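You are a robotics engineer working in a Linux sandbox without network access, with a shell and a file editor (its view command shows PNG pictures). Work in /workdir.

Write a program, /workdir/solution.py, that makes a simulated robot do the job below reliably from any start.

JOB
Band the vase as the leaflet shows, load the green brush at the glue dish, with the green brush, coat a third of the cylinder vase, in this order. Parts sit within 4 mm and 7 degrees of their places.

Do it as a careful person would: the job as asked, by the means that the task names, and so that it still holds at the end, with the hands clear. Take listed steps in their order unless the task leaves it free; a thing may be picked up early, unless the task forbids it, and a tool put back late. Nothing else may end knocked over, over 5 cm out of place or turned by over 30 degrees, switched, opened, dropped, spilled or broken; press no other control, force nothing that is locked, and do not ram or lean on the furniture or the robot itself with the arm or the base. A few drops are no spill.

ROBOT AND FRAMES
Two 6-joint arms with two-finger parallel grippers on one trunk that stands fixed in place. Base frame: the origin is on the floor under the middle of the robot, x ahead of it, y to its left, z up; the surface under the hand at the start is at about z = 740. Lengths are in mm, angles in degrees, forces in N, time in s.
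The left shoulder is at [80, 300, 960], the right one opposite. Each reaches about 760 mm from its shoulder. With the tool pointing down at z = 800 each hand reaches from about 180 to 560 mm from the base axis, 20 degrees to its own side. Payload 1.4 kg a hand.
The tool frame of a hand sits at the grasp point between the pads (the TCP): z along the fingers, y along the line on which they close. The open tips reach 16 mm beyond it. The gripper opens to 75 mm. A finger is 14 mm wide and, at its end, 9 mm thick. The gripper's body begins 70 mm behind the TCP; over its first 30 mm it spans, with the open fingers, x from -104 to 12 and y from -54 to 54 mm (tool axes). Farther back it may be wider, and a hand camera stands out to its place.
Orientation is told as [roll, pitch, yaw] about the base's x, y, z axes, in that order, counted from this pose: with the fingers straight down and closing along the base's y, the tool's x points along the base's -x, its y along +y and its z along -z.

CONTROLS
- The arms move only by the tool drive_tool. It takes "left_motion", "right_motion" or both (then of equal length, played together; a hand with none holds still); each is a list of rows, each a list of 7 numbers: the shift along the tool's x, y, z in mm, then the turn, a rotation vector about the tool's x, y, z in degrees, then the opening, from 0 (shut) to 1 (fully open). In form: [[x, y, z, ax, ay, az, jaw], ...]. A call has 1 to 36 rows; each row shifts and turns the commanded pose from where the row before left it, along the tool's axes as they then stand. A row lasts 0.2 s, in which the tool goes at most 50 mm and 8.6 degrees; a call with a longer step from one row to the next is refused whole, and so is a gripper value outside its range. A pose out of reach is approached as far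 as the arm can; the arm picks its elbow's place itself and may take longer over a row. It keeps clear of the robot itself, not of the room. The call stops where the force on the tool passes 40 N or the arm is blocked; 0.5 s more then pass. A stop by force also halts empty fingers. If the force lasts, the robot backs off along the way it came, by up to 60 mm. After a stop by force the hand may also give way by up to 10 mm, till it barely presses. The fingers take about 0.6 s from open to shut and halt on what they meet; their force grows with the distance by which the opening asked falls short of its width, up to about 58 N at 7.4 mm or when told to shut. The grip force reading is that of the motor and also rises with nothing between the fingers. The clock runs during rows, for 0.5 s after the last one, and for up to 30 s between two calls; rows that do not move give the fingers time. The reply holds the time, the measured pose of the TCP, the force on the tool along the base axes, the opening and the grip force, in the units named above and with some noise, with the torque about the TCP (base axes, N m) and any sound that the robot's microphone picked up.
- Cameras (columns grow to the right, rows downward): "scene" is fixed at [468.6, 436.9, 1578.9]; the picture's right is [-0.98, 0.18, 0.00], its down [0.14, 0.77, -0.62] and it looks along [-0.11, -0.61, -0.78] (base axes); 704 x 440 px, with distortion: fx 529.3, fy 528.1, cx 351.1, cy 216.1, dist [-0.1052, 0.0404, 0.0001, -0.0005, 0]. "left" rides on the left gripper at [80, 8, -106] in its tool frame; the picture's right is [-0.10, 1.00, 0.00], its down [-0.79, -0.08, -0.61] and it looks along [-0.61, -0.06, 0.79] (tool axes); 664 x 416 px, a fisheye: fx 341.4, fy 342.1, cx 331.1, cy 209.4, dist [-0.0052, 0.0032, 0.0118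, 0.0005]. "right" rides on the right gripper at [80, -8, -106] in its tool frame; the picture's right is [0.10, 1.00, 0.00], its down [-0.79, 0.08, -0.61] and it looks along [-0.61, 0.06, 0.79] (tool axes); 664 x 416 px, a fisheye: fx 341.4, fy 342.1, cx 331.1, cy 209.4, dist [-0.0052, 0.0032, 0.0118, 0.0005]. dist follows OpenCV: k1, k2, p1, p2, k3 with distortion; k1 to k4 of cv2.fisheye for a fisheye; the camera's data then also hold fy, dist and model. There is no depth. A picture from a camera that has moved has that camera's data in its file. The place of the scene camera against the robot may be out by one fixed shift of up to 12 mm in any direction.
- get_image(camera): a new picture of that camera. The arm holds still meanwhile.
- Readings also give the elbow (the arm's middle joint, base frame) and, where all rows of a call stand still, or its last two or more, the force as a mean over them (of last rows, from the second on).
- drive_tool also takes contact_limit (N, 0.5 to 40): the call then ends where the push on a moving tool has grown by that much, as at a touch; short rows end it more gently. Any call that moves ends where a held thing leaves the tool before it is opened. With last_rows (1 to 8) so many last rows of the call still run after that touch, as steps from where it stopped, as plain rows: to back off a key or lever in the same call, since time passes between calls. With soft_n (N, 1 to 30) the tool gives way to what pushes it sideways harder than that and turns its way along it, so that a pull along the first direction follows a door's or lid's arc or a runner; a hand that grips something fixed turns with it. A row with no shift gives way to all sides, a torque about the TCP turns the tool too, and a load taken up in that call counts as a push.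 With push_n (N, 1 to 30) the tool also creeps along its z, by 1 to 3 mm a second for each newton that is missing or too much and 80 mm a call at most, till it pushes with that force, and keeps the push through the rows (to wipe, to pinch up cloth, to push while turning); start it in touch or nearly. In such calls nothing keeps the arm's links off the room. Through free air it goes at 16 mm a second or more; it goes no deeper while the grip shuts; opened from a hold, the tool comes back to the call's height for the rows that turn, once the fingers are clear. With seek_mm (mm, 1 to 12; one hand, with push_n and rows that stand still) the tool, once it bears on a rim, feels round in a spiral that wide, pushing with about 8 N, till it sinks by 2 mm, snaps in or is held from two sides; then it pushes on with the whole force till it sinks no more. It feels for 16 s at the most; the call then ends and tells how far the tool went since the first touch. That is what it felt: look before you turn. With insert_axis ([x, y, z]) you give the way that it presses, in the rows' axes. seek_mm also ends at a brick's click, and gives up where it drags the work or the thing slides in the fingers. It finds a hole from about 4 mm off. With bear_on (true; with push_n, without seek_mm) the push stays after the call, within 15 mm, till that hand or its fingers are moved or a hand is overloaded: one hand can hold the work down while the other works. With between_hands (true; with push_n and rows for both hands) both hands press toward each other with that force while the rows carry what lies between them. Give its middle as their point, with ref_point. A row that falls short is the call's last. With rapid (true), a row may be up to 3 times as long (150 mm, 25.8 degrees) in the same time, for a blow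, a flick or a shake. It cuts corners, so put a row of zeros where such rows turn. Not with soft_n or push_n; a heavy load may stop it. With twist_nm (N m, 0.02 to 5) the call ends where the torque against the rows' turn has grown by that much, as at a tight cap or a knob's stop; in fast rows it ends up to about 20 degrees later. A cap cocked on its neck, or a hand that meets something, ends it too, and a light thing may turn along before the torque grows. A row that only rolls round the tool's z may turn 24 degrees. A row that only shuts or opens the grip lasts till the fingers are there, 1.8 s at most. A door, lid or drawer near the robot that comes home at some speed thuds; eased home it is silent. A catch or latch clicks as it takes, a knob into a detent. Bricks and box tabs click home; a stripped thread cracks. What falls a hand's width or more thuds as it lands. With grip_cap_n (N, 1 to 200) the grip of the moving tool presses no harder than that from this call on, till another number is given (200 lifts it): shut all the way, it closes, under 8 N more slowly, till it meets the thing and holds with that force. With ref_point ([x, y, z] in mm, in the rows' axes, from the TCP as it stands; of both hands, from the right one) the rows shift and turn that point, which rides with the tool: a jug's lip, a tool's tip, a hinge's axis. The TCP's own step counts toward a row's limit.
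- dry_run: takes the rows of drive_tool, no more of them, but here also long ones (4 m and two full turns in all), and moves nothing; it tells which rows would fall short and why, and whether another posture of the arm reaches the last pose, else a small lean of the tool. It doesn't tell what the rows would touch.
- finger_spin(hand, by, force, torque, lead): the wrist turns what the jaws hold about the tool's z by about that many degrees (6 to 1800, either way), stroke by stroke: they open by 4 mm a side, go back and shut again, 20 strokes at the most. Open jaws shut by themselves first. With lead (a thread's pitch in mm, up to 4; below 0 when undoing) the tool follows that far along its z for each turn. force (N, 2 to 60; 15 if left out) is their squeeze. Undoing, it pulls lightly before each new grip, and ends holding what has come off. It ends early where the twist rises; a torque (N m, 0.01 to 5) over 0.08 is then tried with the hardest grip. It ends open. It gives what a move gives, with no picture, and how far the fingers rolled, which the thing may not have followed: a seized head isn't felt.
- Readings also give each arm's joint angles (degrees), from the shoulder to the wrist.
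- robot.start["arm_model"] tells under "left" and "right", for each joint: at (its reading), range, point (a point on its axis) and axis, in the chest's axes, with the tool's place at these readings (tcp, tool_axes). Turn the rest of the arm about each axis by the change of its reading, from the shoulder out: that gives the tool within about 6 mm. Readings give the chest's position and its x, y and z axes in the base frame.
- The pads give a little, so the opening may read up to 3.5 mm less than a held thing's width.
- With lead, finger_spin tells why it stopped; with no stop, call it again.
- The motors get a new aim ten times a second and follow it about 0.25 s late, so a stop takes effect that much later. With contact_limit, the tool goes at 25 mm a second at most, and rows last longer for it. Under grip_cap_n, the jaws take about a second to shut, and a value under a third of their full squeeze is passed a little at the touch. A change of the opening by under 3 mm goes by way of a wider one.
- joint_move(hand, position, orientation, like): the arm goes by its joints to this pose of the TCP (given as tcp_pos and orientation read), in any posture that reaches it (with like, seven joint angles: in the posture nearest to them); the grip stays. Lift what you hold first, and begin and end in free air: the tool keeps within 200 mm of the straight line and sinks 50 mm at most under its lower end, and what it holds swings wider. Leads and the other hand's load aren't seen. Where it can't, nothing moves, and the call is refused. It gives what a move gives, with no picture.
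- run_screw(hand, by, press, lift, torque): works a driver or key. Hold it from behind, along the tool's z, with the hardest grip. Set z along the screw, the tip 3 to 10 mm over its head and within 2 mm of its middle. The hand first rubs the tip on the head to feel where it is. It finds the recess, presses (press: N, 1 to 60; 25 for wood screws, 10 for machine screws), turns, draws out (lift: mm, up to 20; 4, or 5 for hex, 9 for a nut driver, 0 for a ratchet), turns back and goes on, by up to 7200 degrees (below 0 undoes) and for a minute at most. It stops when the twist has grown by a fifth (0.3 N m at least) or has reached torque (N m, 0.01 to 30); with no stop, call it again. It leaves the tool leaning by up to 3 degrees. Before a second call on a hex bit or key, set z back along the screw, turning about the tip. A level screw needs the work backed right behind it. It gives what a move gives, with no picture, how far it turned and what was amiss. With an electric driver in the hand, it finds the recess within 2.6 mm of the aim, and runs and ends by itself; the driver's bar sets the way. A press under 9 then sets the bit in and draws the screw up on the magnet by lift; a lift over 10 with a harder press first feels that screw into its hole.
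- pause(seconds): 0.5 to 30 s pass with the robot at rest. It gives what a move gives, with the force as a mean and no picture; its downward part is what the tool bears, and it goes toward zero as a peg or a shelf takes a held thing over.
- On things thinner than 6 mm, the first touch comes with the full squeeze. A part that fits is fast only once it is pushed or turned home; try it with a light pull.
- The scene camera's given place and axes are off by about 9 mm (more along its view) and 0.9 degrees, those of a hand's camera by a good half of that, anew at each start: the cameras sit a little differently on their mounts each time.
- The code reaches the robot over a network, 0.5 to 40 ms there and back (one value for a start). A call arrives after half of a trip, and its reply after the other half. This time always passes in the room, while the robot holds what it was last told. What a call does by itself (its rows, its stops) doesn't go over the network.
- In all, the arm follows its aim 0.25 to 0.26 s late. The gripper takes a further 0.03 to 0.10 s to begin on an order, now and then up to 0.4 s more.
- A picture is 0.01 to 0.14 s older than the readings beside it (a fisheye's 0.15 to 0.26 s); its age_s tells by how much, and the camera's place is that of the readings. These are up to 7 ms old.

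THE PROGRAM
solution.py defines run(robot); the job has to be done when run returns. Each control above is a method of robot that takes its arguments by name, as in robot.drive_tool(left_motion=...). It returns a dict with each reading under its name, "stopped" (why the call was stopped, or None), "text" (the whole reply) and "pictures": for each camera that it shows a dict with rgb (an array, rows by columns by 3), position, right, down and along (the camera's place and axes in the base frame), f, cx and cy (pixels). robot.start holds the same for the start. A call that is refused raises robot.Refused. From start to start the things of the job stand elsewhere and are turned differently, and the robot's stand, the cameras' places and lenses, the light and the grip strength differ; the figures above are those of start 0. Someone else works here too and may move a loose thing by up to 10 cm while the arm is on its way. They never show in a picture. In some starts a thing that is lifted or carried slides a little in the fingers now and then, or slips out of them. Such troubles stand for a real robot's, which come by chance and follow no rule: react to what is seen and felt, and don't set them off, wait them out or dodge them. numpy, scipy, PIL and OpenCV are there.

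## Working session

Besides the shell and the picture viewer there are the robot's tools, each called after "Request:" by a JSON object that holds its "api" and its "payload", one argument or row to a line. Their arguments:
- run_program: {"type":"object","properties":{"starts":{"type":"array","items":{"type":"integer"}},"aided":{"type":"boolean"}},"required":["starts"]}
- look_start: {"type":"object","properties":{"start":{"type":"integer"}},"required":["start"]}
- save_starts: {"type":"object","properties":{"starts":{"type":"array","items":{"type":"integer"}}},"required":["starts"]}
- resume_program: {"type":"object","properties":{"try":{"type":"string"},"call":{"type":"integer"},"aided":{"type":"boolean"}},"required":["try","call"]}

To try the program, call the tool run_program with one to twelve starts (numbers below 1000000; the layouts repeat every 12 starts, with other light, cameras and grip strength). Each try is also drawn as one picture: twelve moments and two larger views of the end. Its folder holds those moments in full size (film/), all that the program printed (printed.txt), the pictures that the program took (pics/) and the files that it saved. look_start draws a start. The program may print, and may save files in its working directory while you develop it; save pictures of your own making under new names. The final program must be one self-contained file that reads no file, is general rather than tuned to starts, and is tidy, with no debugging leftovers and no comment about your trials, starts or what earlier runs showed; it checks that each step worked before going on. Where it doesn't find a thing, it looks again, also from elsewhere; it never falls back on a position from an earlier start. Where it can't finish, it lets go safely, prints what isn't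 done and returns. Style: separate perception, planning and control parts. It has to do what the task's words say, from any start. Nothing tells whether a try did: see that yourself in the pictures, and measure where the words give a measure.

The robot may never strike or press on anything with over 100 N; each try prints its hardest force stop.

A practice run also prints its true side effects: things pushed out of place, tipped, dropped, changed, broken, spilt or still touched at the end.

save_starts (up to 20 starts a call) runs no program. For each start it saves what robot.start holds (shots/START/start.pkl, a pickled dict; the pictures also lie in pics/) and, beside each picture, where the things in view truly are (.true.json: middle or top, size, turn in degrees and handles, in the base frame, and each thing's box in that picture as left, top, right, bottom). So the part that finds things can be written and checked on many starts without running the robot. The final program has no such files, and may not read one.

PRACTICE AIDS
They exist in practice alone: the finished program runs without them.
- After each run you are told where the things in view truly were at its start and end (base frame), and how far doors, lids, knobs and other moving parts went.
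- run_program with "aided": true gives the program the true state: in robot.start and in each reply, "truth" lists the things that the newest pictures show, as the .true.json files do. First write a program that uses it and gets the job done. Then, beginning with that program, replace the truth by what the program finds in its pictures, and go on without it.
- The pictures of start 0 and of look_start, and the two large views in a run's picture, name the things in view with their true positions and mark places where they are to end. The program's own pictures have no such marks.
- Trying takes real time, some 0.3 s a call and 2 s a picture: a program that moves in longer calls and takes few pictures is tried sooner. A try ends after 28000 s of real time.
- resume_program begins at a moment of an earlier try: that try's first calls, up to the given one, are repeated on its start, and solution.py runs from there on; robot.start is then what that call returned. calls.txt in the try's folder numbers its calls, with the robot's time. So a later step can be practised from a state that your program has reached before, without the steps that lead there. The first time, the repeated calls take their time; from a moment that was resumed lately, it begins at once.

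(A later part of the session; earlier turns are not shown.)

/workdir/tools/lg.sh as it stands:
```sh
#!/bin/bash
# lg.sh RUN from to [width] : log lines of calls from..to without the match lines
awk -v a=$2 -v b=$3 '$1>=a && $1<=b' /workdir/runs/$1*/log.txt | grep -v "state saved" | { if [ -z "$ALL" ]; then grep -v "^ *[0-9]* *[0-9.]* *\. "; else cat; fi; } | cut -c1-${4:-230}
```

```bash
cd /workdir; wc -l runs/041_start119/printed.txt; ls runs/041_start119; tail -n 120 runs/041_start119/printed.txt | cut -c1-220
```

```text
9 runs/041_start119/printed.txt
calls.txt
film
film.png
log.txt
moves.jsonl
pics
printed.txt
shots.pkl
solution.py
state_116.pkl
state_14.pkl
state_144.pkl
state_150.pkl
state_158.pkl
state_164.pkl
state_169.pkl
state_174.pkl
state_179.pkl
state_185.pkl
state_191.pkl
state_197.pkl
state_203.pkl
state_209.pkl
state_215.pkl
state_221.pkl
state_227.pkl
state_235.pkl
state_241.pkl
state_248.pkl
state_253.pkl
state_258.pkl
state_264.pkl
state_270.pkl
state_276.pkl
state_281.pkl
state_287.pkl
state_289.pkl
state_3.pkl
state_315.pkl
state_321.pkl
state_329.pkl
state_335.pkl
state_340.pkl
state_345.pkl
state_350.pkl
state_355.pkl
state_360.pkl
state_365.pkl
state_370.pkl
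state_375.pkl
state_381.pkl
state_387.pkl
state_395.pkl
state_401.pkl
state_406.pkl
state_411.pkl
state_416.pkl
state_421.pkl
state_426.pkl
state_431.pkl
state_436.pkl
state_44.pkl
state_441.pkl
state_446.pkl
state_452.pkl
state_460.pkl
state_466.pkl
state_471.pkl
state_476.pkl
state_481.pkl
state_486.pkl
state_491.pkl
state_496.pkl
state_501.pkl
state_506.pkl
state_511.pkl
state_516.pkl
state_522.pkl
state_530.pkl
state_536.pkl
state_541.pkl
state_547.pkl
state_552.pkl
state_557.pkl
state_562.pkl
state_567.pkl
state_572.pkl
state_577.pkl
state_582.pkl
state_587.pkl
state_593.pkl
state_601.pkl
state_607.pkl
state_612.pkl
state_617.pkl
state_623.pkl
state_642.pkl
state_647.pkl
state_655.pkl
state_659.pkl
state_665.pkl
state_703.pkl
state_743.pkl
state_79.pkl
Setback in 'coat a third of the vase': the left hand cannot reach that far.
Setback in 'check the banded vase': the lipped band does not sit in its place.
Setback in 'check the banded vase': the lipped band does not sit in its place.
Setback in 'seat the lipped band': the lipped band is not where it was.
Setback in 'find the things': the lipped band cannot be found.
Setback in 'find the things': the lipped band cannot be found.
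Not done: find the things; seat the lipped band; check the banded vase.
By the glue that has left the bristles, about 38% of the vase is coated.
sim time 1646.0 calls 743 pics 227 cpu 303
```

```bash
cd /workdir; ALL=1 tools/lg.sh 041_start119 615 705 250
```

```text
 615 1336.6  slide left (<361.1,-43.9,1004.2 t40.8 y-176> <361.3,-24.1,1004.9 t40.8 y-176>) 40 = None err [-2.12 -4.02 -0.49 -0.44  0.2  -0.44] q [-56.  29.  66.  69.  52. -57.]
 615 1336.6  PRESS 270.00 14 30 120.00 sunk 3.56 z 119.23 az 260.05
 616 1339.8  slide left (<360.0,-20.8,927.5 t40.8 y-176>) 40 = None err [ 1.59 -9.49  3.36 -1.87 -0.99 -0.38] q [-56.  28.  85.  50.  52. -57.]
 616 1339.8  PRESS 270.00 14 30 42.00 sunk 0.78 z 48.02 az 271.74
 617 1342.4  slide left (<360.3,-44.9,926.2 t40.8 y-176> <321.3,-59.5,948.7 t40.8 y-176>) 70 = None err [ 0.2  -0.61 -0.13  0.04 -0.06  0.01] q [-63.  32.  73.  65.  50. -66.]
 617 1342.4 > examine
 618 1345.8  go left <350.1,-1.9,935.5 t44.6 y129> = None err [ 0.58 -1.59 -0.9  -0.01  0.22  0.23] q [-46.   6. 118.  13.  89.   2.]
 619 1345.8  look left V180
 619 1345.8   . (V180) brush M(<388.4,-44.2,903.6 t89.1 y-48> s0.67 n48)
 619 1345.8  in_hand (V180) brush <350.7,-3.5,934.6 t44.5 y130> <-17.7,-0.1,61.0 t88.6 y-178> (1.50 1.00 0.00 1.50 3.00 2.00) False = <-17.9,-0.3,61.0 t88.3 y-178>
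 621 1349.3  look right V181
 621 1349.3   . (V181) brush M(<388.2,-44.1,906.1 t89.1 y-48> s0.50 n90)
 621 1349.3   . (V181) brush M(<371.2,-25.3,918.1 t89.0 y-48> s0.29 n92)
 621 1349.3   . (V181) brush M(<388.2,-44.0,906.0 t88.9 y-48> s0.50 n91)
 621 1349.3   . (V181) brush M(<388.2,-44.2,906.1 t88.9 y-48> s0.50 n90)
 621 1349.3   . (V181) brush M(<397.0,-53.9,900.2 t89.1 y-48> s0.27 n87)
 621 1349.3   . (V181) brush M(<395.9,-53.6,925.9 t89.0 y-49> s0.11 n93)
 621 1349.3   . (V181) brush M(<388.1,-44.1,906.0 t89.0 y-48> s0.50 n91)
 621 1349.3   . (V181) brush M(<388.6,-44.0,898.2 t89.3 y-48> s0.10 n86)
 621 1349.3   . (V181) brush M(<379.8,-33.6,886.1 t89.4 y-47> s0.08 n83)
 621 1349.3   . (V181) brush M(<388.0,-44.4,906.2 t50.0 y-48> s0.43 n92)
 621 1349.3   . (V181) brush M(<388.2,-44.0,905.9 t62.3 y-48> s0.44 n91)
 621 1349.3   . (V181) brush M(<388.3,-44.0,906.0 t75.5 y-48> s0.49 n92)
 621 1349.3   . (V181) brush M(<388.3,-44.0,906.1 t78.2 y-48> s0.46 n88)
 621 1349.3   . (V181) brush M(<388.4,-43.9,905.8 t64.1 y-48> s0.37 n95)
 621 1349.3   . (V181) brush M(<388.6,-44.3,906.4 t50.8 y-48> s0.33 n95)
 621 1349.3  in_hand (V181) brush <350.8,-3.5,934.6 t44.6 y130> <-17.9,-0.3,61.0 t88.3 y-178> (3.00 0.30 5.00 0.30 4.00 1.00) = <-19.3,-0.3,59.1 t88.2 y-178> cpu1.1
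 621 1349.3  RAW [90.51 87.11 86.53] [207. 193. 176.]
 621 1349.3  bristle_tint = -0.04
 622 1354.0  go right <275.0,-320.0,985.0 t0.0 y180> = None err [ 0.64  0.32  0.04  0.35 -0.06 -0.14] q [ -4.  -2. 106.  75.  88.  -2.]
 623 1354.0  look left V182
 623 1354.0   . (V182) brush M(<387.9,-43.1,904.0 t89.2 y-47> s0.70 n47)
 623 1354.0  in_hand (V182) brush <350.7,-3.3,934.5 t44.6 y130> <-19.3,-0.3,59.1 t88.2 y-178> (1.50 1.00 0.00 1.50 3.00 2.00) False = <-17.4,-0.1,59.9 t89.0 y180>
 623 1354.0 examine = -0.04
 623 1354.0 reckon Coat -0.04 = None {share:0.38 sweeps:2 harder:5.00 to_do:() unreckoned:() strokes_left:0 dipped:False dry:-0.89 full:-0.02 spent:-0.04}
 623 1354.0 > put_brush_back
 623 1354.0  > pass_to_helper (<346.0,-35.2,754.6 t1.0 y-46> <398.6,44.4,771.0 t0.0 y-136> <398.6,44.4,771.0 t0.0 y44> <370.5,-94.5,753.4 t0.0 y150> <370.5,-94.5,753.4 t0.0 y-30> <394.9,-119.6,753.4 t0.0 y0> <394.9,-119.6,753.4 t0.0 y180> <345.4,-118
 623 1354.0   cross_grasps = (Grasp(right tilt18 [-7.92 -0.   11.99] off60 open34) Grasp(right tilt5 [-9.61  0.    8.86] off60 open34) Grasp(right tilt8 [-10.5    0.     6.82] off60 open34)) cpu1.7
 623 1354.0   > hand_over left (Grasp(right tilt18 [-7.92 -0.   11.99] off60 open34) Grasp(right tilt5 [-9.61  0.    8.86] off60 open34) Grasp(right tilt8 [-10.5    0.     6.82] off60 open34))
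 623 1354.0    plan_handover = (<395.8,-58.0,929.0 t41.1 y-77> Grasp(right tilt18 [-7.92 -0.   11.99] off60 open34)) cpu8.2
 624 1367.8    go left <384.6,-5.0,960.0 t52.4 y160> = None err [ 2.3   1.7  -1.49  0.07 -0.96  0.14] q [-26.  28.  88.  39. 137.  -9.]
 625 1367.8    look left V183
 625 1367.8     . (V183) brush M(<398.7,-56.0,927.6 t42.3 y-76> s0.56 n47)
 625 1367.8     . (V183) brush M(<419.5,-53.8,942.5 t41.9 y-56> s0.01 n9)
 625 1367.8     . (V183) brush M(<400.2,-56.5,928.5 t41.5 y-74> s0.40 n47)
 625 1367.8     . (V183) brush M(<391.2,-53.7,922.1 t43.9 y-83> s0.20 n53)
 625 1367.8     . (V183) brush M(<380.3,-48.8,916.3 t44.8 y-97> s0.13 n63)
 625 1367.8     . (V183) brush M(<399.1,-55.9,928.2 t29.9 y-75> s0.43 n46)
 625 1367.8     . (V183) brush M(<399.4,-56.2,928.6 t27.9 y-75> s0.56 n45)
 625 1367.8     . (V183) brush M(<398.9,-55.8,928.1 t32.4 y-75> s0.61 n47)
 625 1367.8     . (V183) brush M(<398.2,-55.8,927.4 t52.7 y-76> s0.51 n49)
 625 1367.8     . (V183) brush M(<398.9,-55.8,927.7 t67.5 y-75> s0.56 n45)
 625 1367.8     . (V183) brush M(<398.5,-56.1,927.5 t79.5 y-76> s0.62 n46)
 625 1367.8    in_hand (V183) brush <386.9,-3.3,958.5 t52.2 y160> <-17.4,-0.1,59.9 t89.0 y180> (1.50 1.00 0.00 1.50 3.00 2.00) False = <-17.3,-0.1,59.8 t89.1 y-180>
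 625 1367.8    > close_on brush Grasp(right tilt18 [-7.92 -0.   11.99] off60 open34) function
 626 1369.5     grip Arm 34.00 = None 33.60
 627 1374.1     go right <377.9,-115.9,962.6 t55.9 y-63> = None err [ 1.21 -0.39  0.84 -0.04 -0.03 -0.39] q [ 19. -10. 133.  10.  50. -62.]
 628 1374.1     look right V184
 628 1374.1      . (V184) brush M(<401.1,-55.6,929.5 t43.3 y-74> s0.58 n63)
 628 1374.1      . (V184) brush M(<427.9,-46.0,948.3 t41.8 y-44> s0.05 n98)
 628 1374.1      . (V184) brush M(<427.0,-47.9,952.3 t41.7 y-47> s0.05 n93)
 628 1374.1      . (V184) brush M(<422.6,-52.0,945.0 t41.9 y-51> s0.05 n91)
 628 1374.1      . (V184) brush M(<410.2,-53.6,935.1 t41.6 y-61> s0.07 n74)
 628 1374.1      . (V184) brush M(<401.1,-55.7,929.7 t43.5 y-73> s0.58 n62)
 628 1374.1      . (V184) brush M(<401.1,-55.6,929.5 t43.3 y-74> s0.58 n63)
 628 1374.1      . (V184) brush M(<401.0,-56.2,929.8 t43.3 y-74> s0.59 n62)
 628 1374.1      . (V184) brush M(<385.7,-51.6,919.1 t43.3 y-96> s0.10 n79)
 628 1374.1      . (V184) brush M(<376.7,-52.1,920.4 t42.1 y-102> s0.04 n84)
 628 1374.1      . (V184) brush M(<361.9,-44.2,908.2 t44.3 y-119> s0.05 n89)
 628 1374.1      . (V184) brush M(<354.5,-38.8,911.4 t44.0 y-131> s0.06 n85)
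 628 1374.1     offered V184 <387.0,-3.3,958.5 t52.2 y160> (4.00 4.00 4.00 1.50 3.00 1.50) = <401.1,-55.6,929.5 t43.3 y-74>
 629 1376.8     slide right <390.2,-95.5,948.7 t56.7 y-60> 60 = None err [ 0.08  0.    0.14 -0.04 -0.02 -0.19] q [ 22.  -4. 133.   4.  50. -61.]
 630 1376.8     look right V185
 630 1376.8      . (V185) brush M(<399.5,-56.2,930.2 t43.3 y-73> s0.58 n59)
 630 1376.8      . (V185) brush M(<434.4,-42.4,960.5 t41.7 y-38> s0.01 n92)
 630 1376.8      . (V185) brush M(<427.3,-48.6,947.7 t42.1 y-46> s0.04 n93)
 630 1376.8      . (V185) brush M(<418.4,-50.4,940.9 t42.1 y-52> s0.06 n82)
 630 1376.8      . (V185) brush M(<413.7,-55.2,934.1 t42.6 y-59> s0.06 n66)
 630 1376.8      . (V185) brush M(<399.5,-55.6,930.1 t43.5 y-73> s0.59 n61)
 630 1376.8      . (V185) brush M(<399.5,-56.2,930.2 t43.3 y-73> s0.58 n59)
 630 1376.8      . (V185) brush M(<399.6,-59.6,930.3 t41.3 y-74> s0.59 n60)
 630 1376.8      . (V185) brush M(<387.0,-50.9,920.5 t45.0 y-91> s0.08 n79)
 630 1376.8      . (V185) brush M(<379.9,-52.2,916.4 t44.1 y-101> s0.05 n89)
 630 1376.8      . (V185) brush M(<366.5,-48.5,913.4 t44.6 y-114> s0.04 n83)
 630 1376.8      . (V185) brush M(<362.0,-39.4,914.0 t45.6 y-126> s0.04 n84)
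 630 1376.8     offered V185 <387.0,-3.3,958.6 t52.2 y160> (4.00 4.00 4.00 1.50 3.00 1.50) = <399.5,-56.2,930.2 t43.3 y-73>
 631 1379.8     slide right <398.8,-70.5,931.3 t56.7 y-60> 40 True = None err [ 1.62 -0.36  0.65  0.28 -0.12  0.07] q [ 25.   2. 132.  -3.  52. -58.]
 632 1381.0     grip Arm 0 = None 10.30
 633 1382.1    grip Arm 40.00 = None 40.20
 633 1382.1    > withdraw left 85.00
 635 1388.0    go left <275.0,320.0,985.0 t0.0 y180> = None err [-3.99  1.69  0.01 -0.26  1.14 -0.01] q [  6.  -1. 106.  79.  89.   5.]
 636 1388.0    look right V186
 636 1388.0     . (V186) brush M(<400.7,-56.0,930.2 t42.3 y-74> s0.47 n45)
 636 1388.0     . (V186) brush M(<397.2,-41.9,937.7 t46.5 y-71> s0.25 n54)
 636 1388.0     . (V186) brush M(<400.6,-51.8,928.7 t41.3 y-74> s0.50 n47)
 636 1388.0     . (V186) brush M(<402.5,-65.7,927.7 t39.9 y-75> s0.45 n42)
 636 1388.0     . (V186) brush M(<404.6,-71.5,923.4 t43.4 y-73> s0.26 n40)
 636 1388.0     . (V186) brush M(<396.8,-56.8,935.5 t59.5 y-57> s0.19 n48)
 636 1388.0     . (V186) brush M(<400.2,-57.2,933.6 t46.3 y-72> s0.45 n47)
 636 1388.0     . (V186) brush M(<401.0,-55.8,928.8 t40.9 y-74> s0.45 n45)
 636 1388.0     . (V186) brush M(<402.7,-59.3,925.5 t32.3 y-87> s0.31 n65)
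 636 1388.0     . (V186) brush M(<401.1,-57.7,929.8 t28.8 y-74> s0.44 n44)
 636 1388.0     . (V186) brush M(<401.0,-56.6,930.2 t27.7 y-74> s0.51 n46)
 636 1388.0     . (V186) brush M(<401.0,-57.6,930.6 t32.6 y-73> s0.51 n46)
 636 1388.0     . (V186) brush M(<401.3,-57.2,927.7 t51.2 y-75> s0.50 n48)
 636 1388.0     . (V186) brush M(<401.3,-56.4,928.3 t64.7 y-75> s0.40 n48)
 636 1388.0     . (V186) brush M(<400.9,-52.5,929.7 t79.9 y-73> s0.34 n52)
 636 1388.0    in_hand (V186) brush <399.8,-70.5,931.7 t56.9 y-59> <-8.4,0.0,12.2 t18.2 y0> (2.50 1.00 2.50 1.50 4.00 1.50) True = <-7.6,-0.0,12.5 t19.4 y0>
 636 1388.0   hand_over = True
 636 1388.0  > lay_brush (<346.0,-35.2,754.6 t1.0 y-46> <398.6,44.4,771.0 t0.0 y-136> <398.6,44.4,771.0 t0.0 y44> <370.5,-94.5,753.4 t0.0 y150> <370.5,-94.5,753.4 t0.0 y-30> <394.9,-119.6,753.4 t0.0 y0> <394.9,-119.6,753.4 t0.0 y180> <345.4,-118.9,75
 636 1388.0   plan_laying = <346.0,-35.2,754.6 t0.0 y-46>
 637 1392.2   go right <353.9,-43.3,798.9 t19.4 y-46> = None err [ 0.88  1.94  0.59 -0.01  0.08  0.36] q [ 40.  36.  98.  47.  68. -93.]
 638 1392.2   look right V187
 638 1392.2    . (V187) brush M(<347.4,-35.6,791.5 t0.2 y-45> s0.71 n45)
 638 1392.2   in_hand (V187) brush <354.7,-41.8,799.5 t19.5 y-45> <-7.6,0.0,12.5 t19.4 y-0> (2.50 1.00 2.50 1.50 4.00 1.50) True = <-6.3,0.8,10.6 t19.5 y-0>
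 638 1392.2   slip_between = [2.36 0.61]
 639 1395.0   slide right <353.0,-41.6,761.5 t19.5 y-46> 30 = None err [-1.21 -0.48  5.93  0.01 -0.06  0.14] q [ 40.  39. 101.  39.  68. -92.]
 639 1395.0   > release right
 640 1396.1    grip Arm 34.00 = None 34.10
 640 1396.1   > withdraw right 70
 642 1398.7   look right V188
 642 1398.7   confirm (V188) brush False = True <344.3,-34.5,754.9 t1.6 y-46>
 642 1398.7 > inspect
 643 1404.1  go right <275.0,-320.0,985.0 t0.0 y180> = None err [-2.64 -0.8  -1.03  0.02  0.25  0.3 ] q [ -4.  -2. 107.  75.  89.  -2.]
 645 1407.3  look right V189
 645 1407.3  confirm (V189) pedestal False = True <501.7,16.2,748.7 t0.4 y-0>
 645 1407.3   . (V189) wide band M(<502.4,16.5,813.1 t0.7 y-0> s0.46 n112)
 645 1407.3   . (V189) wide band M(<502.3,16.9,826.4 t1.6 y-0> s0.13 n112)
 645 1407.3   . (V189) wide band M(<502.5,17.2,832.3 t0.3 y-0> s0.18 n112)
 645 1407.3   . (V189) wide band M(<504.9,13.9,841.9 t0.5 y-0> s0.14 n112)
 645 1407.3   . (V189) wide band M(<499.2,19.6,846.0 t0.7 y-0> s0.13 n112)
 645 1407.3   . (V189) wide band M(<500.1,20.4,854.8 t0.8 y-0> s0.13 n120)
 645 1407.3   . (V189) wide band M(<499.9,20.0,862.1 t1.3 y-0> s0.12 n120)
 645 1407.3   . (V189) wide band M(<499.8,19.9,869.1 t1.2 y-0> s0.11 n120)
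 645 1407.3   . (V189) wide band M(<499.9,20.0,874.8 t0.9 y-0> s0.11 n120)
 645 1407.3   . (V189) wide band M(<505.1,14.3,883.9 t1.1 y-0> s0.11 n114)
 645 1407.3   . (V189) wide band M(<504.8,14.0,889.8 t1.6 y-0> s0.11 n113)
 645 1407.3   . (V189) wide band M(<500.1,20.1,895.9 t1.4 y-0> s0.11 n99)
 645 1407.3   . (V189) wide band M(<500.2,20.3,904.1 t0.5 y-0> s0.18 n51)
 645 1407.3   . (V189) wide band M(<505.1,14.1,910.3 t0.4 y-0> s0.20 n47)
 645 1407.3   . (V189) wide band M(<505.0,14.3,918.1 t0.9 y-0> s0.14 n37)
 645 1407.3   . (V189) wide band M(<502.5,17.1,926.1 t1.7 y-0> s0.21 n17)
 645 1407.3   . (V189) wide band M(<502.1,16.8,929.4 t1.9 y-0> s0.25 n29)
 645 1407.3   . (V189) wide band M(<502.5,17.2,939.6 t1.1 y-0> s0.11 n30)
 645 1407.3   . (V189) wide band M(<502.7,17.0,945.5 t1.1 y-0> s0.13 n33)
 645 1407.3   . (V189) wide band M(<502.8,17.0,812.6 t0.7 y-0> s0.47 n112)
 645 1407.3  check_seat (V189) wide band = True <501.9,16.5,812.7 t0.4 y-0> cpu1.3
 645 1407.3   . (V189) lipped band M(<504.5,13.3,938.8 t1.0 y-0> s0.32 n37)
 645 1407.3   . (V189) lipped band M(<502.6,17.1,945.6 t0.8 y-0> s0.20 n33)
 645 1407.3   . (V189) lipped band M(<502.2,17.1,930.3 t0.6 y-0> s0.18 n52)
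 645 1407.3  check_seat (V189) lipped band = False None
 645 1407.3 PRINT Setback in 'check the banded vase': the lipped band does not sit in its place.
 645 1407.3 > recover
 647 1411.0  > back_out left
 647 1411.0  > back_out right
 647 1411.0 > locate
 648 1414.5  go right <275.0,-320.0,985.0 t0.0 y180> = None err [-1.04 -0.5  -0.92 -0.14 -0.02 -0.  ] q [ -4.  -2. 107.  75.  88.  -2.]
 650 1417.6  look left V190
 651 1421.0  go left <275.0,320.0,985.0 t0.0 y180> = None err [-3.45  0.65  1.93  0.48  0.2  -0.36] q [  5.  -2. 106.  78.  89.   5.]
 653 1424.4  look right V191
 654 1427.9  go right <275.0,-320.0,985.0 t0.0 y180> = None err [-0.79 -2.23  0.52 -0.65  0.32  0.29] q [ -4.  -2. 106.  75.  89.  -2.]
 655 1427.9  look scene V192
 655 1427.9   search = (M(<863.9,-387.7,734.6 t3.4 y0> s0.37 n213) M(<864.8,-387.7,734.5 t5.0 y-0> s0.36 n214) M(<860.6,-378.6,739.7 t9.5 y0> s0.36 n176) M(<636.7,192.3,738.0 t11.2 y-1> s0.22 n328)) cpu2.6
 655 1427.9    . (V190 V192) lipped band M(<502.4,17.3,930.8 t1.2 y-0> s0.35 n150)
 655 1427.9   check_seat (V190 V192) lipped band 0.33 = True <502.4,17.1,930.7 t0.4 y-0>
 655 1427.9  find (V190 V191 V192) (lipped band) = None {leaflet:<598.8,-121.4,740.0 t0.0 y-137> glue dish:<653.9,171.6,738.4 t0.8 y41> pedestal:<501.7,16.2,748.7 t0.4 y-0> vase:<501.9,16.4,798.7 t0.4 y-0> wide band:<501.9,16.5,812.7 t0.4 y-0> brush:
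 655 1427.9 > inspect
 657 1434.8  look right V193
 657 1434.8  confirm (V193) pedestal False = True <502.6,16.5,748.2 t0.2 y-0>
 657 1434.8   . (V193) wide band M(<503.2,17.1,812.6 t0.3 y-0> s0.55 n112)
 657 1434.8   . (V193) wide band M(<505.2,18.1,829.4 t1.9 y-0> s0.21 n112)
 657 1434.8   . (V193) wide band M(<503.8,17.1,831.2 t1.2 y-0> s0.20 n112)
 657 1434.8   . (V193) wide band M(<501.4,20.3,841.1 t2.4 y-0> s0.14 n112)
 657 1434.8   . (V193) wide band M(<501.6,20.4,847.1 t2.1 y-0> s0.09 n112)
 657 1434.8   . (V193) wide band M(<501.3,20.7,852.7 t1.2 y-0> s0.12 n120)
 657 1434.8   . (V193) wide band M(<501.4,20.6,861.7 t0.8 y-0> s0.12 n120)
 657 1434.8   . (V193) wide band M(<505.0,13.7,868.8 t0.9 y-0> s0.11 n120)
 657 1434.8   . (V193) wide band M(<501.9,20.7,876.4 t0.8 y-0> s0.11 n120)
 657 1434.8   . (V193) wide band M(<501.4,20.5,882.2 t0.9 y-0> s0.09 n120)
 657 1434.8   . (V193) wide band M(<501.9,20.6,890.8 t1.1 y-0> s0.10 n113)
 657 1434.8   . (V193) wide band M(<505.1,13.6,896.5 t0.5 y-0> s0.10 n110)
 657 1434.8   . (V193) wide band M(<505.1,13.7,903.3 t1.7 y-0> s0.12 n82)
 657 1434.8   . (V193) wide band M(<501.4,20.5,908.5 t0.2 y-0> s0.18 n47)
 657 1434.8   . (V193) wide band M(<501.8,20.5,917.4 t0.7 y-0> s0.12 n39)
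 657 1434.8   . (V193) wide band M(<503.3,16.8,924.8 t2.0 y-0> s0.20 n31)
 657 1434.8   . (V193) wide band M(<503.2,17.1,932.2 t0.4 y-0> s0.18 n41)
 657 1434.8   . (V193) wide band M(<503.0,16.5,935.9 t0.9 y-0> s0.19 n37)
 657 1434.8   . (V193) wide band M(<503.2,17.1,945.9 t0.8 y-0> s0.14 n36)
 657 1434.8   . (V193) wide band M(<503.6,17.1,811.9 t0.5 y-0> s0.55 n112)
 657 1434.8  check_seat (V193) wide band = True <502.8,16.7,812.2 t0.2 y-0> cpu1.3
 657 1434.8   . (V193) lipped band M(<504.8,13.3,937.1 t1.4 y-0> s0.33 n57)
 657 1434.8   . (V193) lipped band M(<503.4,16.8,944.4 t2.6 y-0> s0.21 n37)
 657 1434.8   . (V193) lipped band M(<503.7,15.5,929.9 t0.9 y-0> s0.20 n61)
 657 1434.8  check_seat (V193) lipped band = False <504.8,13.3,937.1 t1.4 y-0>
 657 1434.8 PRINT Setback in 'check the banded vase': the lipped band does not sit in its place.
 657 1434.8 > recover
 659 1438.5  > back_out left
 659 1438.5  > back_out right
 659 1438.5 > put_away
 659 1438.5 > seat lipped band
 660 1442.2  go right <275.0,-320.0,985.0 t0.0 y180> = None err [-0.35 -0.81  0.45 -0.17  0.21 -0.22] q [ -4.  -2. 106.  75.  88.  -2.]
 660 1442.2  plan_grasp = Grasp(left tilt35 [ 6.9   0.   15.56] off60 open75) cpu1.5
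 660 1442.2  > take lipped band Grasp(left tilt35 [ 6.9   0.   15.56] off60 open75)
 660 1442.2   > close_on lipped band Grasp(left tilt35 [ 6.9   0.   15.56] off60 open75) function
 661 1444.8    grip Arm 75.00 = None 74.80
 662 1448.2    go left <474.5,36.9,1002.6 t35.6 y139> = None err [ 0.38 -2.31 -0.07 -0.42  0.28 -0.18] q [-31.  27.  70.  48.  94.   7.]
 663 1448.2    look left V194
 663 1448.2    confirm (V194) lipped band False = False None
 663 1448.2 PRINT Setback in 'seat the lipped band': the lipped band is not where it was.
 663 1448.2 > recover
 665 1450.2  > back_out left
 665 1450.2  > back_out right
 665 1450.2 > put_away
 665 1450.2 > locate
 667 1453.3  look left V195
 668 1456.6  go left <275.0,320.0,985.0 t0.0 y180> = None err [-2.49  2.21  1.54  0.61  0.06 -0.24] q [  5.  -2. 106.  78.  89.   5.]
 670 1460.0  look right V196
 671 1463.6  go right <275.0,-320.0,985.0 t0.0 y180> = None err [ 0.17 -1.81  0.08 -0.6   0.25 -0.  ] q [ -4.  -2. 106.  75.  89.  -2.]
 672 1463.6  look scene V197
 672 1463.6   search = (M(<863.2,-372.3,740.2 t0.4 y0> s0.33 n232) M(<862.1,-382.7,738.7 t3.0 y-0> s0.29 n188) M(<877.1,-372.6,741.2 t9.0 y0> s0.28 n168) M(<855.8,-391.9,742.8 t14.5 y1> s0.28 n168)) cpu2.4
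 672 1463.6    . (V195 V197) lipped band M(<502.4,18.7,931.7 t3.8 y-0> s0.34 n145)
 672 1463.6    . (V195 V197) lipped band M(<503.7,16.6,938.4 t3.5 y-0> s0.28 n140)
 672 1463.6    . (V195 V197) lipped band M(<502.4,18.3,931.1 t2.3 y0> s0.33 n145)
 672 1463.6   check_seat (V195 V197) lipped band 0.42 = False None
 672 1463.6  find (V195 V196 V197) (lipped band) = None {leaflet:<598.8,-121.4,740.0 t0.0 y-137> glue dish:<653.9,171.6,738.4 t0.8 y41> pedestal:<502.6,16.5,748.2 t0.2 y-0> vase:<502.7,16.6,798.2 t0.2 y-0> wide band:<502.8,16.7,812.2 t0.2 y-0> brush:
 674 1469.8  look right V198
 676 1472.1  look right V199
 677 1475.0  go right <275.0,-320.0,985.0 t0.0 y180> = None err [-2.46 -1.59  0.02 -0.39  0.15 -0.01] q [ -5.  -2. 107.  75.  89.  -2.]
 679 1478.2  look left V200
 681 1481.2  look left V201
 682 1484.5  go left <275.0,320.0,985.0 t0.0 y180> = None err [-2.34  0.81  2.96  0.1   0.43 -0.19] q [  5.  -1. 105.  79.  89.   5.]
 683 1484.5  look scene V202
 683 1484.5   search = (M(<631.2,193.3,740.4 t14.3 y-1> s0.21 n758) M(<632.1,202.1,744.7 t9.2 y0> s0.20 n770) M(<351.0,4.5,744.7 t7.2 y0> s0.17 n639) M(<862.0,-382.8,739.4 t3.8 y-0> s0.17 n733)) cpu6.9
 683 1484.5    . (V201 V195) lipped band M(<501.6,15.1,936.9 t2.5 y-0> s0.37 n88)
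 683 1484.5    . (V201 V195) lipped band M(<502.6,18.2,944.7 t0.5 y-0> s0.28 n70)
 683 1484.5    . (V201 V195) lipped band M(<504.9,16.6,929.9 t0.8 y-0> s0.27 n108)
 683 1484.5   check_seat (V201 V195) lipped band 0.42 = False None
 683 1484.5  find (V195 V196 V197 V198 V199 V200 V201 V202) (lipped band) = None {leaflet:<598.8,-121.4,740.0 t0.0 y-137> glue dish:<653.9,171.6,738.4 t0.8 y41> pedestal:<502.6,16.5,748.2 t0.2 y-0> vase:<502.7,16.6,798.2 t0.2 y-0> wide band:<502.8,16
 685 1495.4  look left V203
 687 1498.3  look left V204
 688 1502.2  go left <275.0,320.0,985.0 t0.0 y180> = None err [-2.15  0.33 -0.06 -0.18  0.31 -0.07] q [  6.  -1. 106.  78.  90.   5.]
 690 1504.6  look right V205
 691 1507.1  go right <275.0,-320.0,985.0 t0.0 y180> = None err [-0.14  0.24  0.72 -0.06 -0.16 -0.12] q [ -4.  -2. 106.  75.  89.  -2.]
 692 1507.1  look scene V206
 692 1507.1   search = (M(<631.0,193.7,739.8 t13.1 y-1> s0.22 n990) M(<633.4,201.7,746.4 t3.6 y-0> s0.21 n1053) M(<350.6,-0.4,752.2 t7.2 y0> s0.16 n985) M(<676.6,150.7,740.8 t13.9 y1> s0.15 n895)) cpu9.7
 692 1507.1    . (V201 V195) lipped band M(<501.6,15.1,936.9 t2.5 y-0> s0.37 n88)
 692 1507.1    . (V201 V195) lipped band M(<502.0,18.7,944.7 t0.3 y-0> s0.29 n69)
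 692 1507.1    . (V201 V195) lipped band M(<504.9,16.6,929.9 t0.8 y-0> s0.27 n108)
 692 1507.1   check_seat (V201 V195) lipped band 0.42 = False None
 692 1507.1  find (V195 V196 V197 V198 V199 V200 V201 V202) (lipped band) = None {leaflet:<598.8,-121.4,740.0 t0.0 y-137> glue dish:<653.9,171.6,738.4 t0.8 y41> pedestal:<502.6,16.5,748.2 t0.2 y-0> vase:<502.7,16.6,798.2 t0.2 y-0> wide band:<502.8,16
 694 1522.0  look right V207
 696 1526.0  look right V208
 697 1528.9  go right <275.0,-320.0,985.0 t0.0 y180> = None err [-1.53  0.21 -1.36  0.09 -0.17 -0.09] q [ -5.  -3. 107.  75.  88.  -2.]
 699 1532.1  look left V209
 700 1535.4  go left <275.0,320.0,985.0 t0.0 y180> = None err [-0.4   1.42 -1.01  0.53  0.5  -0.07] q [  5.  -1. 106.  78.  89.   4.]
 701 1535.4  look scene V210
 701 1535.4   search = (M(<631.2,193.5,740.5 t14.4 y-1> s0.22 n1224) M(<497.6,-5.5,746.5 t1.7 y-0> s0.19 n1401) M(<350.9,4.5,744.5 t7.4 y0> s0.18 n1269) M(<671.1,150.5,737.5 t12.4 y-1> s0.18 n1201)) cpu10.3
 701 1535.4    . (V201 V195) lipped band M(<501.6,15.1,936.9 t2.5 y-0> s0.37 n88)
 701 1535.4    . (V201 V195) lipped band M(<502.6,18.3,944.7 t0.4 y-0> s0.29 n70)
 701 1535.4    . (V201 V195) lipped band M(<504.9,16.6,929.9 t0.8 y-0> s0.27 n108)
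 701 1535.4   check_seat (V201 V195) lipped band 0.42 = False None
 701 1535.4  find (V195 V196 V197 V198 V199 V200 V201 V202) (lipped band) = None {leaflet:<598.8,-121.4,740.0 t0.0 y-137> glue dish:<653.9,171.6,738.4 t0.8 y41> pedestal:<502.6,16.5,748.2 t0.2 y-0> vase:<502.7,16.6,798.2 t0.2 y-0> wide band:<502.8,16
 701 1535.4 PRINT Setback in 'find the things': the lipped band cannot be found.
 701 1535.4 > recover
 703 1548.7  > back_out left
 703 1548.7  > back_out right
 703 1548.7 > locate
 705 1552.2  look left V211
```

View /workdir/runs/041_start119/film.png

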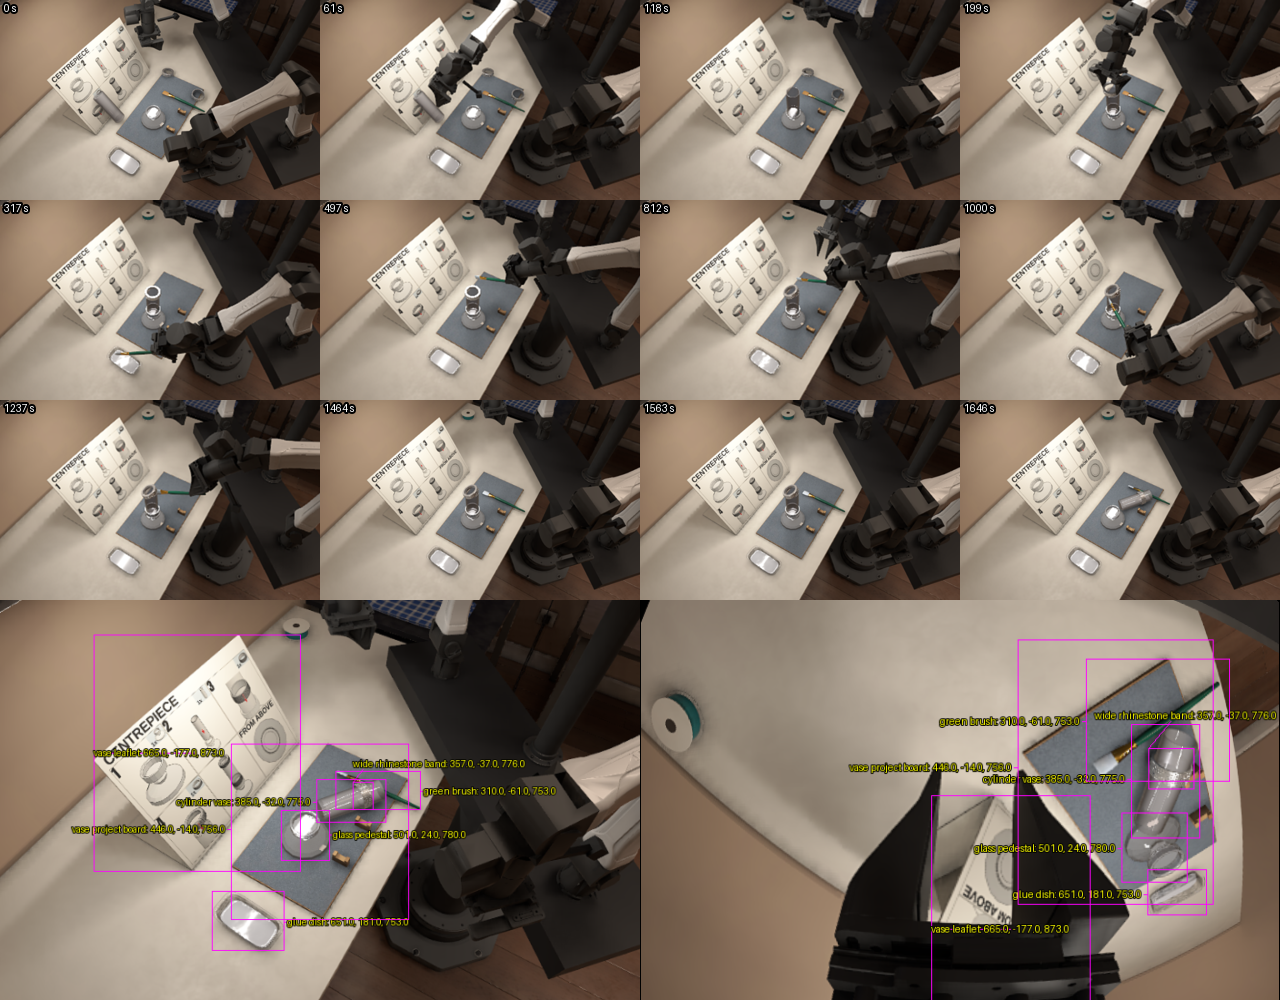

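```bash
cd /workdir; cat src/90_run.py src/45_scene.py
```

```text
# ======================================================================================
# The job: its steps in their order
# ======================================================================================

MOST_SETBACKS, MOST_VAIN_SEARCHES = 20, 3


class Job(Painter):
    def __init__(self, robot):
        super().__init__(robot)
        self.inspected, self.setbacks = False, 0

    def steps(self):
        """Each step's name, whether it is done, and what does it."""
        scene, coat, tower = self.scene, self.coat, self.scene.tower()
        standing = VASE in tower or PEDESTAL in tower and is_good_site(scene, scene.places[PEDESTAL])
        yield "find the things", not self.missing(), self.locate
        yield "stand the pedestal within reach", standing, lambda: self.build(self.move, PEDESTAL)
        for kind in SEATS:
            yield f"seat the {kind.name}", kind in tower, lambda kind=kind: self.build(self.seat, kind)
        yield "take the brush", coat.finished or self.ready_to_paint(), self.take_brush
        yield "see how much glue has gone on", coat.strokes_left > 0 or not coat.unreckoned, self.reckon
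        yield "see that the brush has taken up glue", coat.finished or not coat.dipped, self.check_load
        yield "see how the brush sits in the fingers", coat.finished or self.grip_is_known(), self.examine
        yield "load the brush", coat.finished or coat.strokes_left > 0, self.dip
        yield "coat a third of the vase", coat.finished, self.brush_stripe
        yield "put the brush back", self.holder_of(BRUSH) is None, self.put_brush_back
        yield "check the banded vase", self.inspected, self.inspect

    def build(self, action, kind):
        """Do a step of the assembly, which needs free hands."""
        self.inspected = False
        self.put_away(keep=kind if kind is not PEDESTAL else None)
        action(kind)

    def put_away(self, keep=None):
        for hand, arm in self.arms.items():
            if arm.held is BRUSH:
                self.put_brush_back()
            elif arm.held not in (None, keep):
                self.set_down(hand, free_sites(self.scene, arm.held, self.tool(hand))[:30:3])

    def inspect(self):
        """See that the vase and its bands still sit as they should."""
        self.park_both()
        views = [self.look_at(HELPER, VASE.middle(self.scene.places[VASE]), 280, 25) or self.look("scene")]
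        self.confirm(views, PEDESTAL)
        for kind in (WIDE_BAND, LIPPED_BAND):
            if not self.scene.check_seat(views, kind):
                raise Setback(f"the {kind.name} does not sit in its place")
        self.inspected = True

    def recover(self):
        """After a setback: note what has left the fingers, and get the hands clear."""
        for hand, arm in self.arms.items():
            arm.shunned.append(arm.goal)
            with contextlib.suppress(Setback):
                arm.wait()
            if arm.held is not None and not arm.grasp.holds_at(arm.opening):
                self.scene.lose(arm.held, self.tool(hand) @ arm.in_hand)
                arm.held = None
            self.scene.places.pop(arm.held, None)
        for hand, arm in self.arms.items():
            with contextlib.suppress(Setback):
                if arm.held is None and arm.jaw == 0:
                    arm.grip(arm.grasp.opening)
                self.back_out(hand)

    def attempt(self, name, action):
        """Do a step and tell whether it has worked."""
        try:
            action()
        except Setback as setback:
            print(f"Setback in '{name}': {setback}.")
            self.setbacks += 1
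            self.recover()
            return False
        return True

    def work(self):
        """Do the first step that is not done, again and again. After three setbacks in a row, what is held is taken afresh."""
        while self.setbacks < MOST_SETBACKS and self.vain_searches < MOST_VAIN_SEARCHES:
            name, action = next(((name, action) for name, done, action in self.steps() if not done), (None, None))
            if action is None:
                break
            if not self.attempt(name, action):
                if len(self.arms[PAINTER].shunned) % 3 == 0:
                    self.attempt("free the hands", self.put_away)
            elif action != self.locate:
                for arm in self.arms.values():
                    arm.shunned.clear()
        self.finish()

    def finish(self):
        """Let go of what is still held, get the hands clear and say how the job stands."""
        undone = [name for name, done, _ in self.steps() if not done]
        for name, action in (("free the hands", self.put_away), ("get the hands clear", self.park_both)):
            if not any(self.attempt(name, action) for _ in range(6)):
                undone.append(name)
        if not undone and self.coat.share < 1 / 3:
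            undone.append("coat a third of the vase")
        print("Not done: " + "; ".join(undone) + "." if undone else "The vase is banded and coated, and the brush is back.")
        print(f"By the glue that has left the bristles, about {self.coat.share:.0%} of the vase is coated.")


def run(robot):
    job = Job(robot)
    job.begin()
    job.work()
# ======================================================================================
# Perception: where the things are
# ======================================================================================

SURE_MERIT = 4.3
FIRM_SUPPORT, SURE_SUPPORT, LEAST_SUPPORT, CLOSE_SUPPORT, FAINT_SUPPORT = 0.6, 0.42, 0.33, 0.27, 0.23
LEVEL_SPREAD = np.array([3.0, 3.0, 0.8, 0.4, 0.4, 1.0])
ASLANT_SPREAD = np.array([3.0, 3.0, 2.0, 2.0, 2.0, 1.0])
LOOSE_SPREAD = np.array([4.0, 4.0, 4.0, 2.5, 2.5, 2.5])
CLOSE_UP_SPREAD = np.array([4.0, 4.0, 3.0, 0.5, 0.5, 0.0])
GRIP_SPREAD = (2.5, 1.0, 2.5, 1.5, 4.0, 1.5)


def likeliest(usual, rivals):
    """The usual match, unless one of its rivals is clearly better."""
    rival = max(rivals, key=lambda match: match.evidence, default=usual)
    return rival if rival.outdoes(usual) else usual


def align_thing(views, kind, places, spread, rolls=(0,)):
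    """The best match of a thing near its believed place; for the brush, of several turns about its length."""
    guesses = [places[kind] @ pose(turn(roll * X)) for roll in rolls]
    matches = [align(views, shape_among([kind], {**places, kind: guess}), guess, spread, 200) for guess in guesses]
    return max(matches, key=lambda match: match.evidence)


def slips(kind, in_hand, down, end_on):
    """Poses in the tool frame to which a held thing may have slid or turned. Seen end on, a slide cannot be told from a tilt."""
    axis = in_hand[:3, 2 if kind.radius else 0]
    shifts = [distance * axis for distance in ((-8, 8) if kind.radius else (-20, -10, 10, 20)) if not end_on]
    if kind is VASE:
        ways = [-axis] if angle_between(-axis, down) < 20 else [-axis, unit(down * (1, 0, 1))]
        shifts += [distance * way for distance in range(16, 57, 8) for way in ways]
    pivots = [pose(turn(angle * Y)) @ in_hand for angle in (-24, -12, 12, 24)]
    rolls = [in_hand @ pose(turn(angle * X)) for angle in (-45, -30, -15, 15, 30, 45) if kind is BRUSH]
    return [shifted(in_hand, shift) for shift in shifts] + pivots + rolls


def anchored(view, shape, frame, spread):
    """A copy of a view that is placed by how it sees a shape with a known pose, and how well that was seen."""
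    match, view = align([view], shape, frame, spread, 600), copy.copy(view)
    view.pose = frame @ inverse(match.pose) @ view.pose
    return view, match.support * (match.seen > 20)


class Scene:
    """The believed poses of the things that are at rest and not lost, and the parts that sat in their place when last seen."""

    def __init__(self):
        self.calibration = Calibration()
        self.places = {}
        self.traces = {}
        self.seated = set()

    def lose(self, kind, place):
        self.places.pop(kind, None)
        self.traces[kind] = place

    def lift(self, kind):
        """Note that a thing is no longer at rest, and give where it was."""
        self.lose(kind, self.places[kind])
        return self.traces[kind]

    def last_seen(self, kinds):
        """The place on the ground near which one of these things was last seen, or None."""
        for kind in kinds:
            if kind in self.traces:
                return on_ground(self.calibration.board, self.traces[kind][None, :3, 3])[0]
        return None

    def settle_board(self, views):
        """Find the board afresh. If it has been pushed along, so has all that stands on it."""
        before = self.calibration.board
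        self.calibration.settle_board(views)
        for places, kind in itertools.product((self.places, self.traces), KINDS):
            if kind in places and beyond_board(before, places[kind][None, :3, 3])[0][0] <= 0:
                places[kind] = self.calibration.board @ inverse(before) @ places[kind]
        for view in views:
            self.calibration.revise(view)

    def ground(self):
        return [TABLE, BOARD_SOLIDS[0].at(self.calibration.board)]

    def solids(self, without=()):
        rests = [solid.at(self.calibration.board) for solid in BOARD_SOLIDS[1:]]
        return rests + [solid.at(place) for kind, place in self.places.items() if kind not in without for solid in kind.solids]

    def unexplored(self, missing):
        """Solids that cover all places where the missing things may stand."""
        heights = [kind.height + SEATS[VASE].rest * (kind is VASE and kind in self.traces) for kind in missing]
        solids = [block((-420, -200, 0), (320, 200, max(height, DISH_HEIGHT) + 5)) for height in heights]
        if LEAFLET in missing:
            solids.append(block((-330, -20, -200), (330, 320, 0)).at(pose(position=(0, 135, -8)) @ LEAFLET_SHEET))
        return [replace(solid.at(self.calibration.board), opaque=False) for solid in solids]

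    def is_level(self, place):
        ground = on_ground(self.calibration.board, place[None, :3, 3])[0]
        return tilt_of(place) < 3.5 and abs(place[2, 3] - ground[2]) < 4.5

    def levelled(self, place):
        ground = on_ground(self.calibration.board, place[None, :3, 3])[0]
        return flat_pose(*ground, heading(place[:3, 0]))

    def find(self, views, kinds):
        """Search the pictures for some things. Note those that are found beyond doubt, and where the others are worth a nearer look."""
        board, found = self.calibration.board, []
        for kind in sorted(kinds, key=KINDS.index):
            leaflet = self.places.get(LEAFLET)
            matches = search(views, kind, *likely_poses(views, kind, board, leaflet))
            if kind is VASE and matches[0].merit < 1.4 * SURE_MERIT:
                matches += search(views, kind, toppled(board, leaflet), np.full(6, 4.0))
            if kind is BRUSH:
                matches = [align_thing(views, kind, {kind: matches[0].pose}, ASLANT_SPREAD, range(-75, 91, 15))]
            sure = [match for match in matches if match.merit > SURE_MERIT and match.support > SURE_SUPPORT]
            if kind is LEAFLET and sure:
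                self.places[kind] = self.levelled(sure[0].pose)
            if matches[0].merit > SURE_MERIT and not sure and kind not in self.seated:
                self.traces[kind] = matches[0].pose
            found += [(kind, match) for match in sure]
        for kind, match in sorted(found, key=lambda entry: -entry[1].support):
            taken = [other.middle(place) for other, place in self.places.items() if other.radius]
            if kind not in self.places and all(length(kind.middle(match.pose) - middle) > 20 for middle in taken if kind.radius):
                self.places[kind] = match.pose
                self.seated.discard(kind)
                self.confirm(views, kind)
        self.find_on_pedestal(views, [kind for kind in SEATS if kind in kinds and kind not in self.places])

    def find_on_pedestal(self, views, parts):
        """Look for some parts on their seats. Those that sat there before are expected there, and hide each other."""
        expected = [kind for kind in parts if kind in self.seated]
        for kind in expected:
            if SEATS[kind].base in self.tower():
                self.places[kind] = self.seat_place(kind)
        for kind in parts:
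            if SEATS[kind].base in self.tower():
                middle = kind.middle(self.seat_place(kind))
                nearest = sorted(views, key=lambda view: (not view.sees(middle[None])[0], length(view.eye - middle)))[:2]
                self.check_seat(nearest, kind, LEAST_SUPPORT if kind in expected else SURE_SUPPORT, may_stand_proud=kind not in expected)
            else:
                self.places.pop(kind, None)

    def seat_place(self, kind):
        return self.places[SEATS[kind].base] @ pose(position=SEATS[kind].rest * Z)

    def tower(self):
        """The pedestal and the parts that have been seen to sit on it."""
        return [kind for kind in (PEDESTAL, *SEATS) if kind in self.places and (kind is PEDESTAL or kind in self.seated)]

    def confirm(self, views, kind, close_up=False):
        """Look for a thing at its believed place and correct that. A thing that is not there counts as lost."""
        group = self.tower() if kind in self.tower() else [kind]
        guess = before = self.places[group[0]]
        shape, spread = shape_among(group, self.places), LOOSE_SPREAD if kind is BRUSH else ASLANT_SPREAD
        if kind is not BRUSH and self.is_level(before):
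            guess, spread = self.levelled(before), LEVEL_SPREAD
        match = align(views, shape, guess, CLOSE_UP_SPREAD if close_up else spread, 500)
        if close_up and match.support < SURE_SUPPORT:
            match = likeliest(match, [align(views, shape, guess, 2 * CLOSE_UP_SPREAD, 500)])
        unmoved_band = group[0] in (WIDE_BAND, LIPPED_BAND) and length(difference(match.pose, guess)[:3]) < 3
        there = match.support > (FAINT_SUPPORT if unmoved_band else CLOSE_SUPPORT if close_up else LEAST_SUPPORT) and match.seen > 20
        for member in group:
            if there:
                self.places[member] = match.pose @ inverse(before) @ self.places[member]
            else:
                self.lift(member)
        return there

    def check_seat(self, views, kind, least_support=LEAST_SUPPORT, may_stand_proud=True):
        """See how a part that has been let go sits on its base. A part that is not there counts as lost."""
        seat, tower, seated = SEATS[kind], self.tower(), self.seat_place(kind)
        places = {**self.places, kind: seated}
        views = [anchored(view, shape_among(tower, places), places[PEDESTAL], (3, 3, 2, 0.6, 0.6, 0.5))[0] for view in views]
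        higher = [seated @ pose(position=height * Z) for height in np.arange(7, seat.mouth - seat.rest + 4, 7) if may_stand_proud]
        rivals = [align_thing(views, kind, {**places, kind: guess}, (1.5, 1.5, 2, 2, 2, 0)) for guess in higher]
        best = likeliest(align_thing(views, kind, places, (1, 1, 1, 1, 1, 0)), rivals)
        off_seat = inverse(seated) @ best.pose
        if best.support <= least_support or best.seen <= 15:
            self.lose(kind, seated)
        elif max(off_seat[2, 3], length(off_seat[:2, 3])) < 2.5 + 1.5 * seat.slack and tilt_of(off_seat) < 5:
            self.places[kind], self.seated = seated, self.seated | {kind}
        else:
            self.places[kind], self.seated = best.pose, self.seated - {kind}
        return kind in self.tower()

    def in_hand(self, views, kind, tool, guess, spread, wary=False):
        """A held thing's pose in the tool frame, or None where the pictures do not show it there.

        To be wary is to believe in a slip only if it is plainly seen, or if the guess does not fit at all."""
        def fit(in_hand):
            places = {**self.places, kind: tool @ in_hand}
            return align_thing(views, kind, places, spread_about(tool, spread, places[kind]))

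        best = fit(guess)
        for _ in range(3):
            if best.support > FIRM_SUPPORT and kind is not VASE:
                break
            start = inverse(tool) @ best.pose if best.support > CLOSE_SUPPORT else guess
            rival = max(map(fit, slips(kind, start, -tool[2, :3], spread[2] == 0)), key=lambda match: match.evidence)
            if not rival.outdoes(best) or wary and rival.support < FIRM_SUPPORT and best.support > LEAST_SUPPORT:
                break
            best = rival
        return inverse(tool) @ best.pose if best.support > CLOSE_SUPPORT and best.seen > 20 else None

    def offered(self, view, tool, spread):
        """The pose of the brush where another hand holds it out, or None. It may have swung far between that hand's pads."""
        def fit(swing):
            guess = tool @ pose(turn(swing * Y)) @ inverse(tool) @ self.places[BRUSH]
            return align_thing([view], BRUSH, {**self.places, BRUSH: guess}, spread_about(tool, spread, guess))

        best = fit(0)
        if best.support < FIRM_SUPPORT:
            best = likeliest(best, map(fit, range(-45, 46, 9)))
        return best.pose if best.support > CLOSE_SUPPORT and best.seen > 20 else None

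    def from_aside(self, view, posture, kind, guess, spread):
        """Another camera's view of a hand, placed by the fingers, and the held thing's pose in the tool frame; or None."""
        tool, deeper = self.calibration.tool(posture), copy.copy(view)
        deeper.open_to = view.open_to + 40
        placed, support = anchored(deeper, gripper_shape(posture.hand, posture.opening), tool, (5, 5, 5, 0.6, 0.6, 0.6))
        placed.open_to = view.open_to
        in_hand = self.in_hand([placed], kind, tool, guess, spread) if support > LEAST_SUPPORT else None
        return None if in_hand is None else (placed, in_hand)


def bristle_tint(view, brush):
    """The logarithm of blue over red on the flat of the bristles, which glue turns from yellow to pale blue; None where it is hidden."""
    bristles = carry(brush, box_points(range(86, 102), range(-5, 6), [0]))
    if view.sees(bristles).mean() < 0.9:
        return None
    red, _, blue = view.sample(view.rgb, view.project(bristles)).mean(axis=0) * view.white
    return math.log(blue / red)


class Approach:
    """Follows a held part and the mouth that it is to enter. Each camera compares the two for itself,
    so that the cameras' own places do not matter."""

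    def __init__(self, scene, kind, in_hand):
        self.scene, self.kind, self.seat = scene, kind, SEATS[kind]
        self.seen = {hand: (in_hand, scene.places[self.seat.base]) for hand in HANDS}

    def measure(self, views, tool, doubt):
        """From the part's foot to the mouth, and the turn that makes their axes parallel; or None."""
        base, offsets, weights, leans, lean_weights = self.seat.base, [], [], [], []
        for hand, view in views.items():
            in_hand, base_pose = self.seen[hand]
            shift = base_pose @ inverse(self.scene.places[base])
            places = {kind: shift @ self.scene.places[kind] for kind in self.scene.tower()} | {self.kind: tool @ in_hand}
            mouth = pose(position=carry(base_pose, self.seat.mouth * Z))
            priors = {self.kind: np.diag(np.square([doubt, doubt, doubt, 1.5, 1.5, 0])),
                      base: spread_about(mouth, (doubt, doubt, doubt, 0.4, 0.4, 0), base_pose)}
            part, target = (align_thing([view], kind, places, prior) for kind, prior in priors.items())
            if min(part.support, target.support) < LEAST_SUPPORT or min(part.seen, target.seen) < 15:
                continue
            self.seen[hand] = inverse(tool) @ part.pose, target.pose
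            foot, mouth = part.pose[:3, 3], carry(target.pose, self.seat.mouth * Z)
            along = (mouth - view.eye) / 140
            covariance = (part.covariance_at(foot, priors[self.kind] * 4) + target.covariance_at(mouth, priors[base] * 4)
                          + (0.04 * np.eye(3) + 0.5 * np.outer(along, along)) * (along @ along))
            offsets.append(mouth - foot)
            weights.append(np.linalg.inv(covariance))
            leans.append(turn_between(part.pose[:3, 2], target.pose[:3, 2]))
            lean_weights.append(np.outer(unit(along), unit(along)) + 0.25 * np.eye(3))
        return (weighted_mean(offsets, weights), weighted_mean(leans, lean_weights)) if offsets else None


def weighted_mean(vectors, weights):
    return np.linalg.solve(np.sum(weights, axis=0), np.einsum("kij,kj->i", weights, vectors))
```

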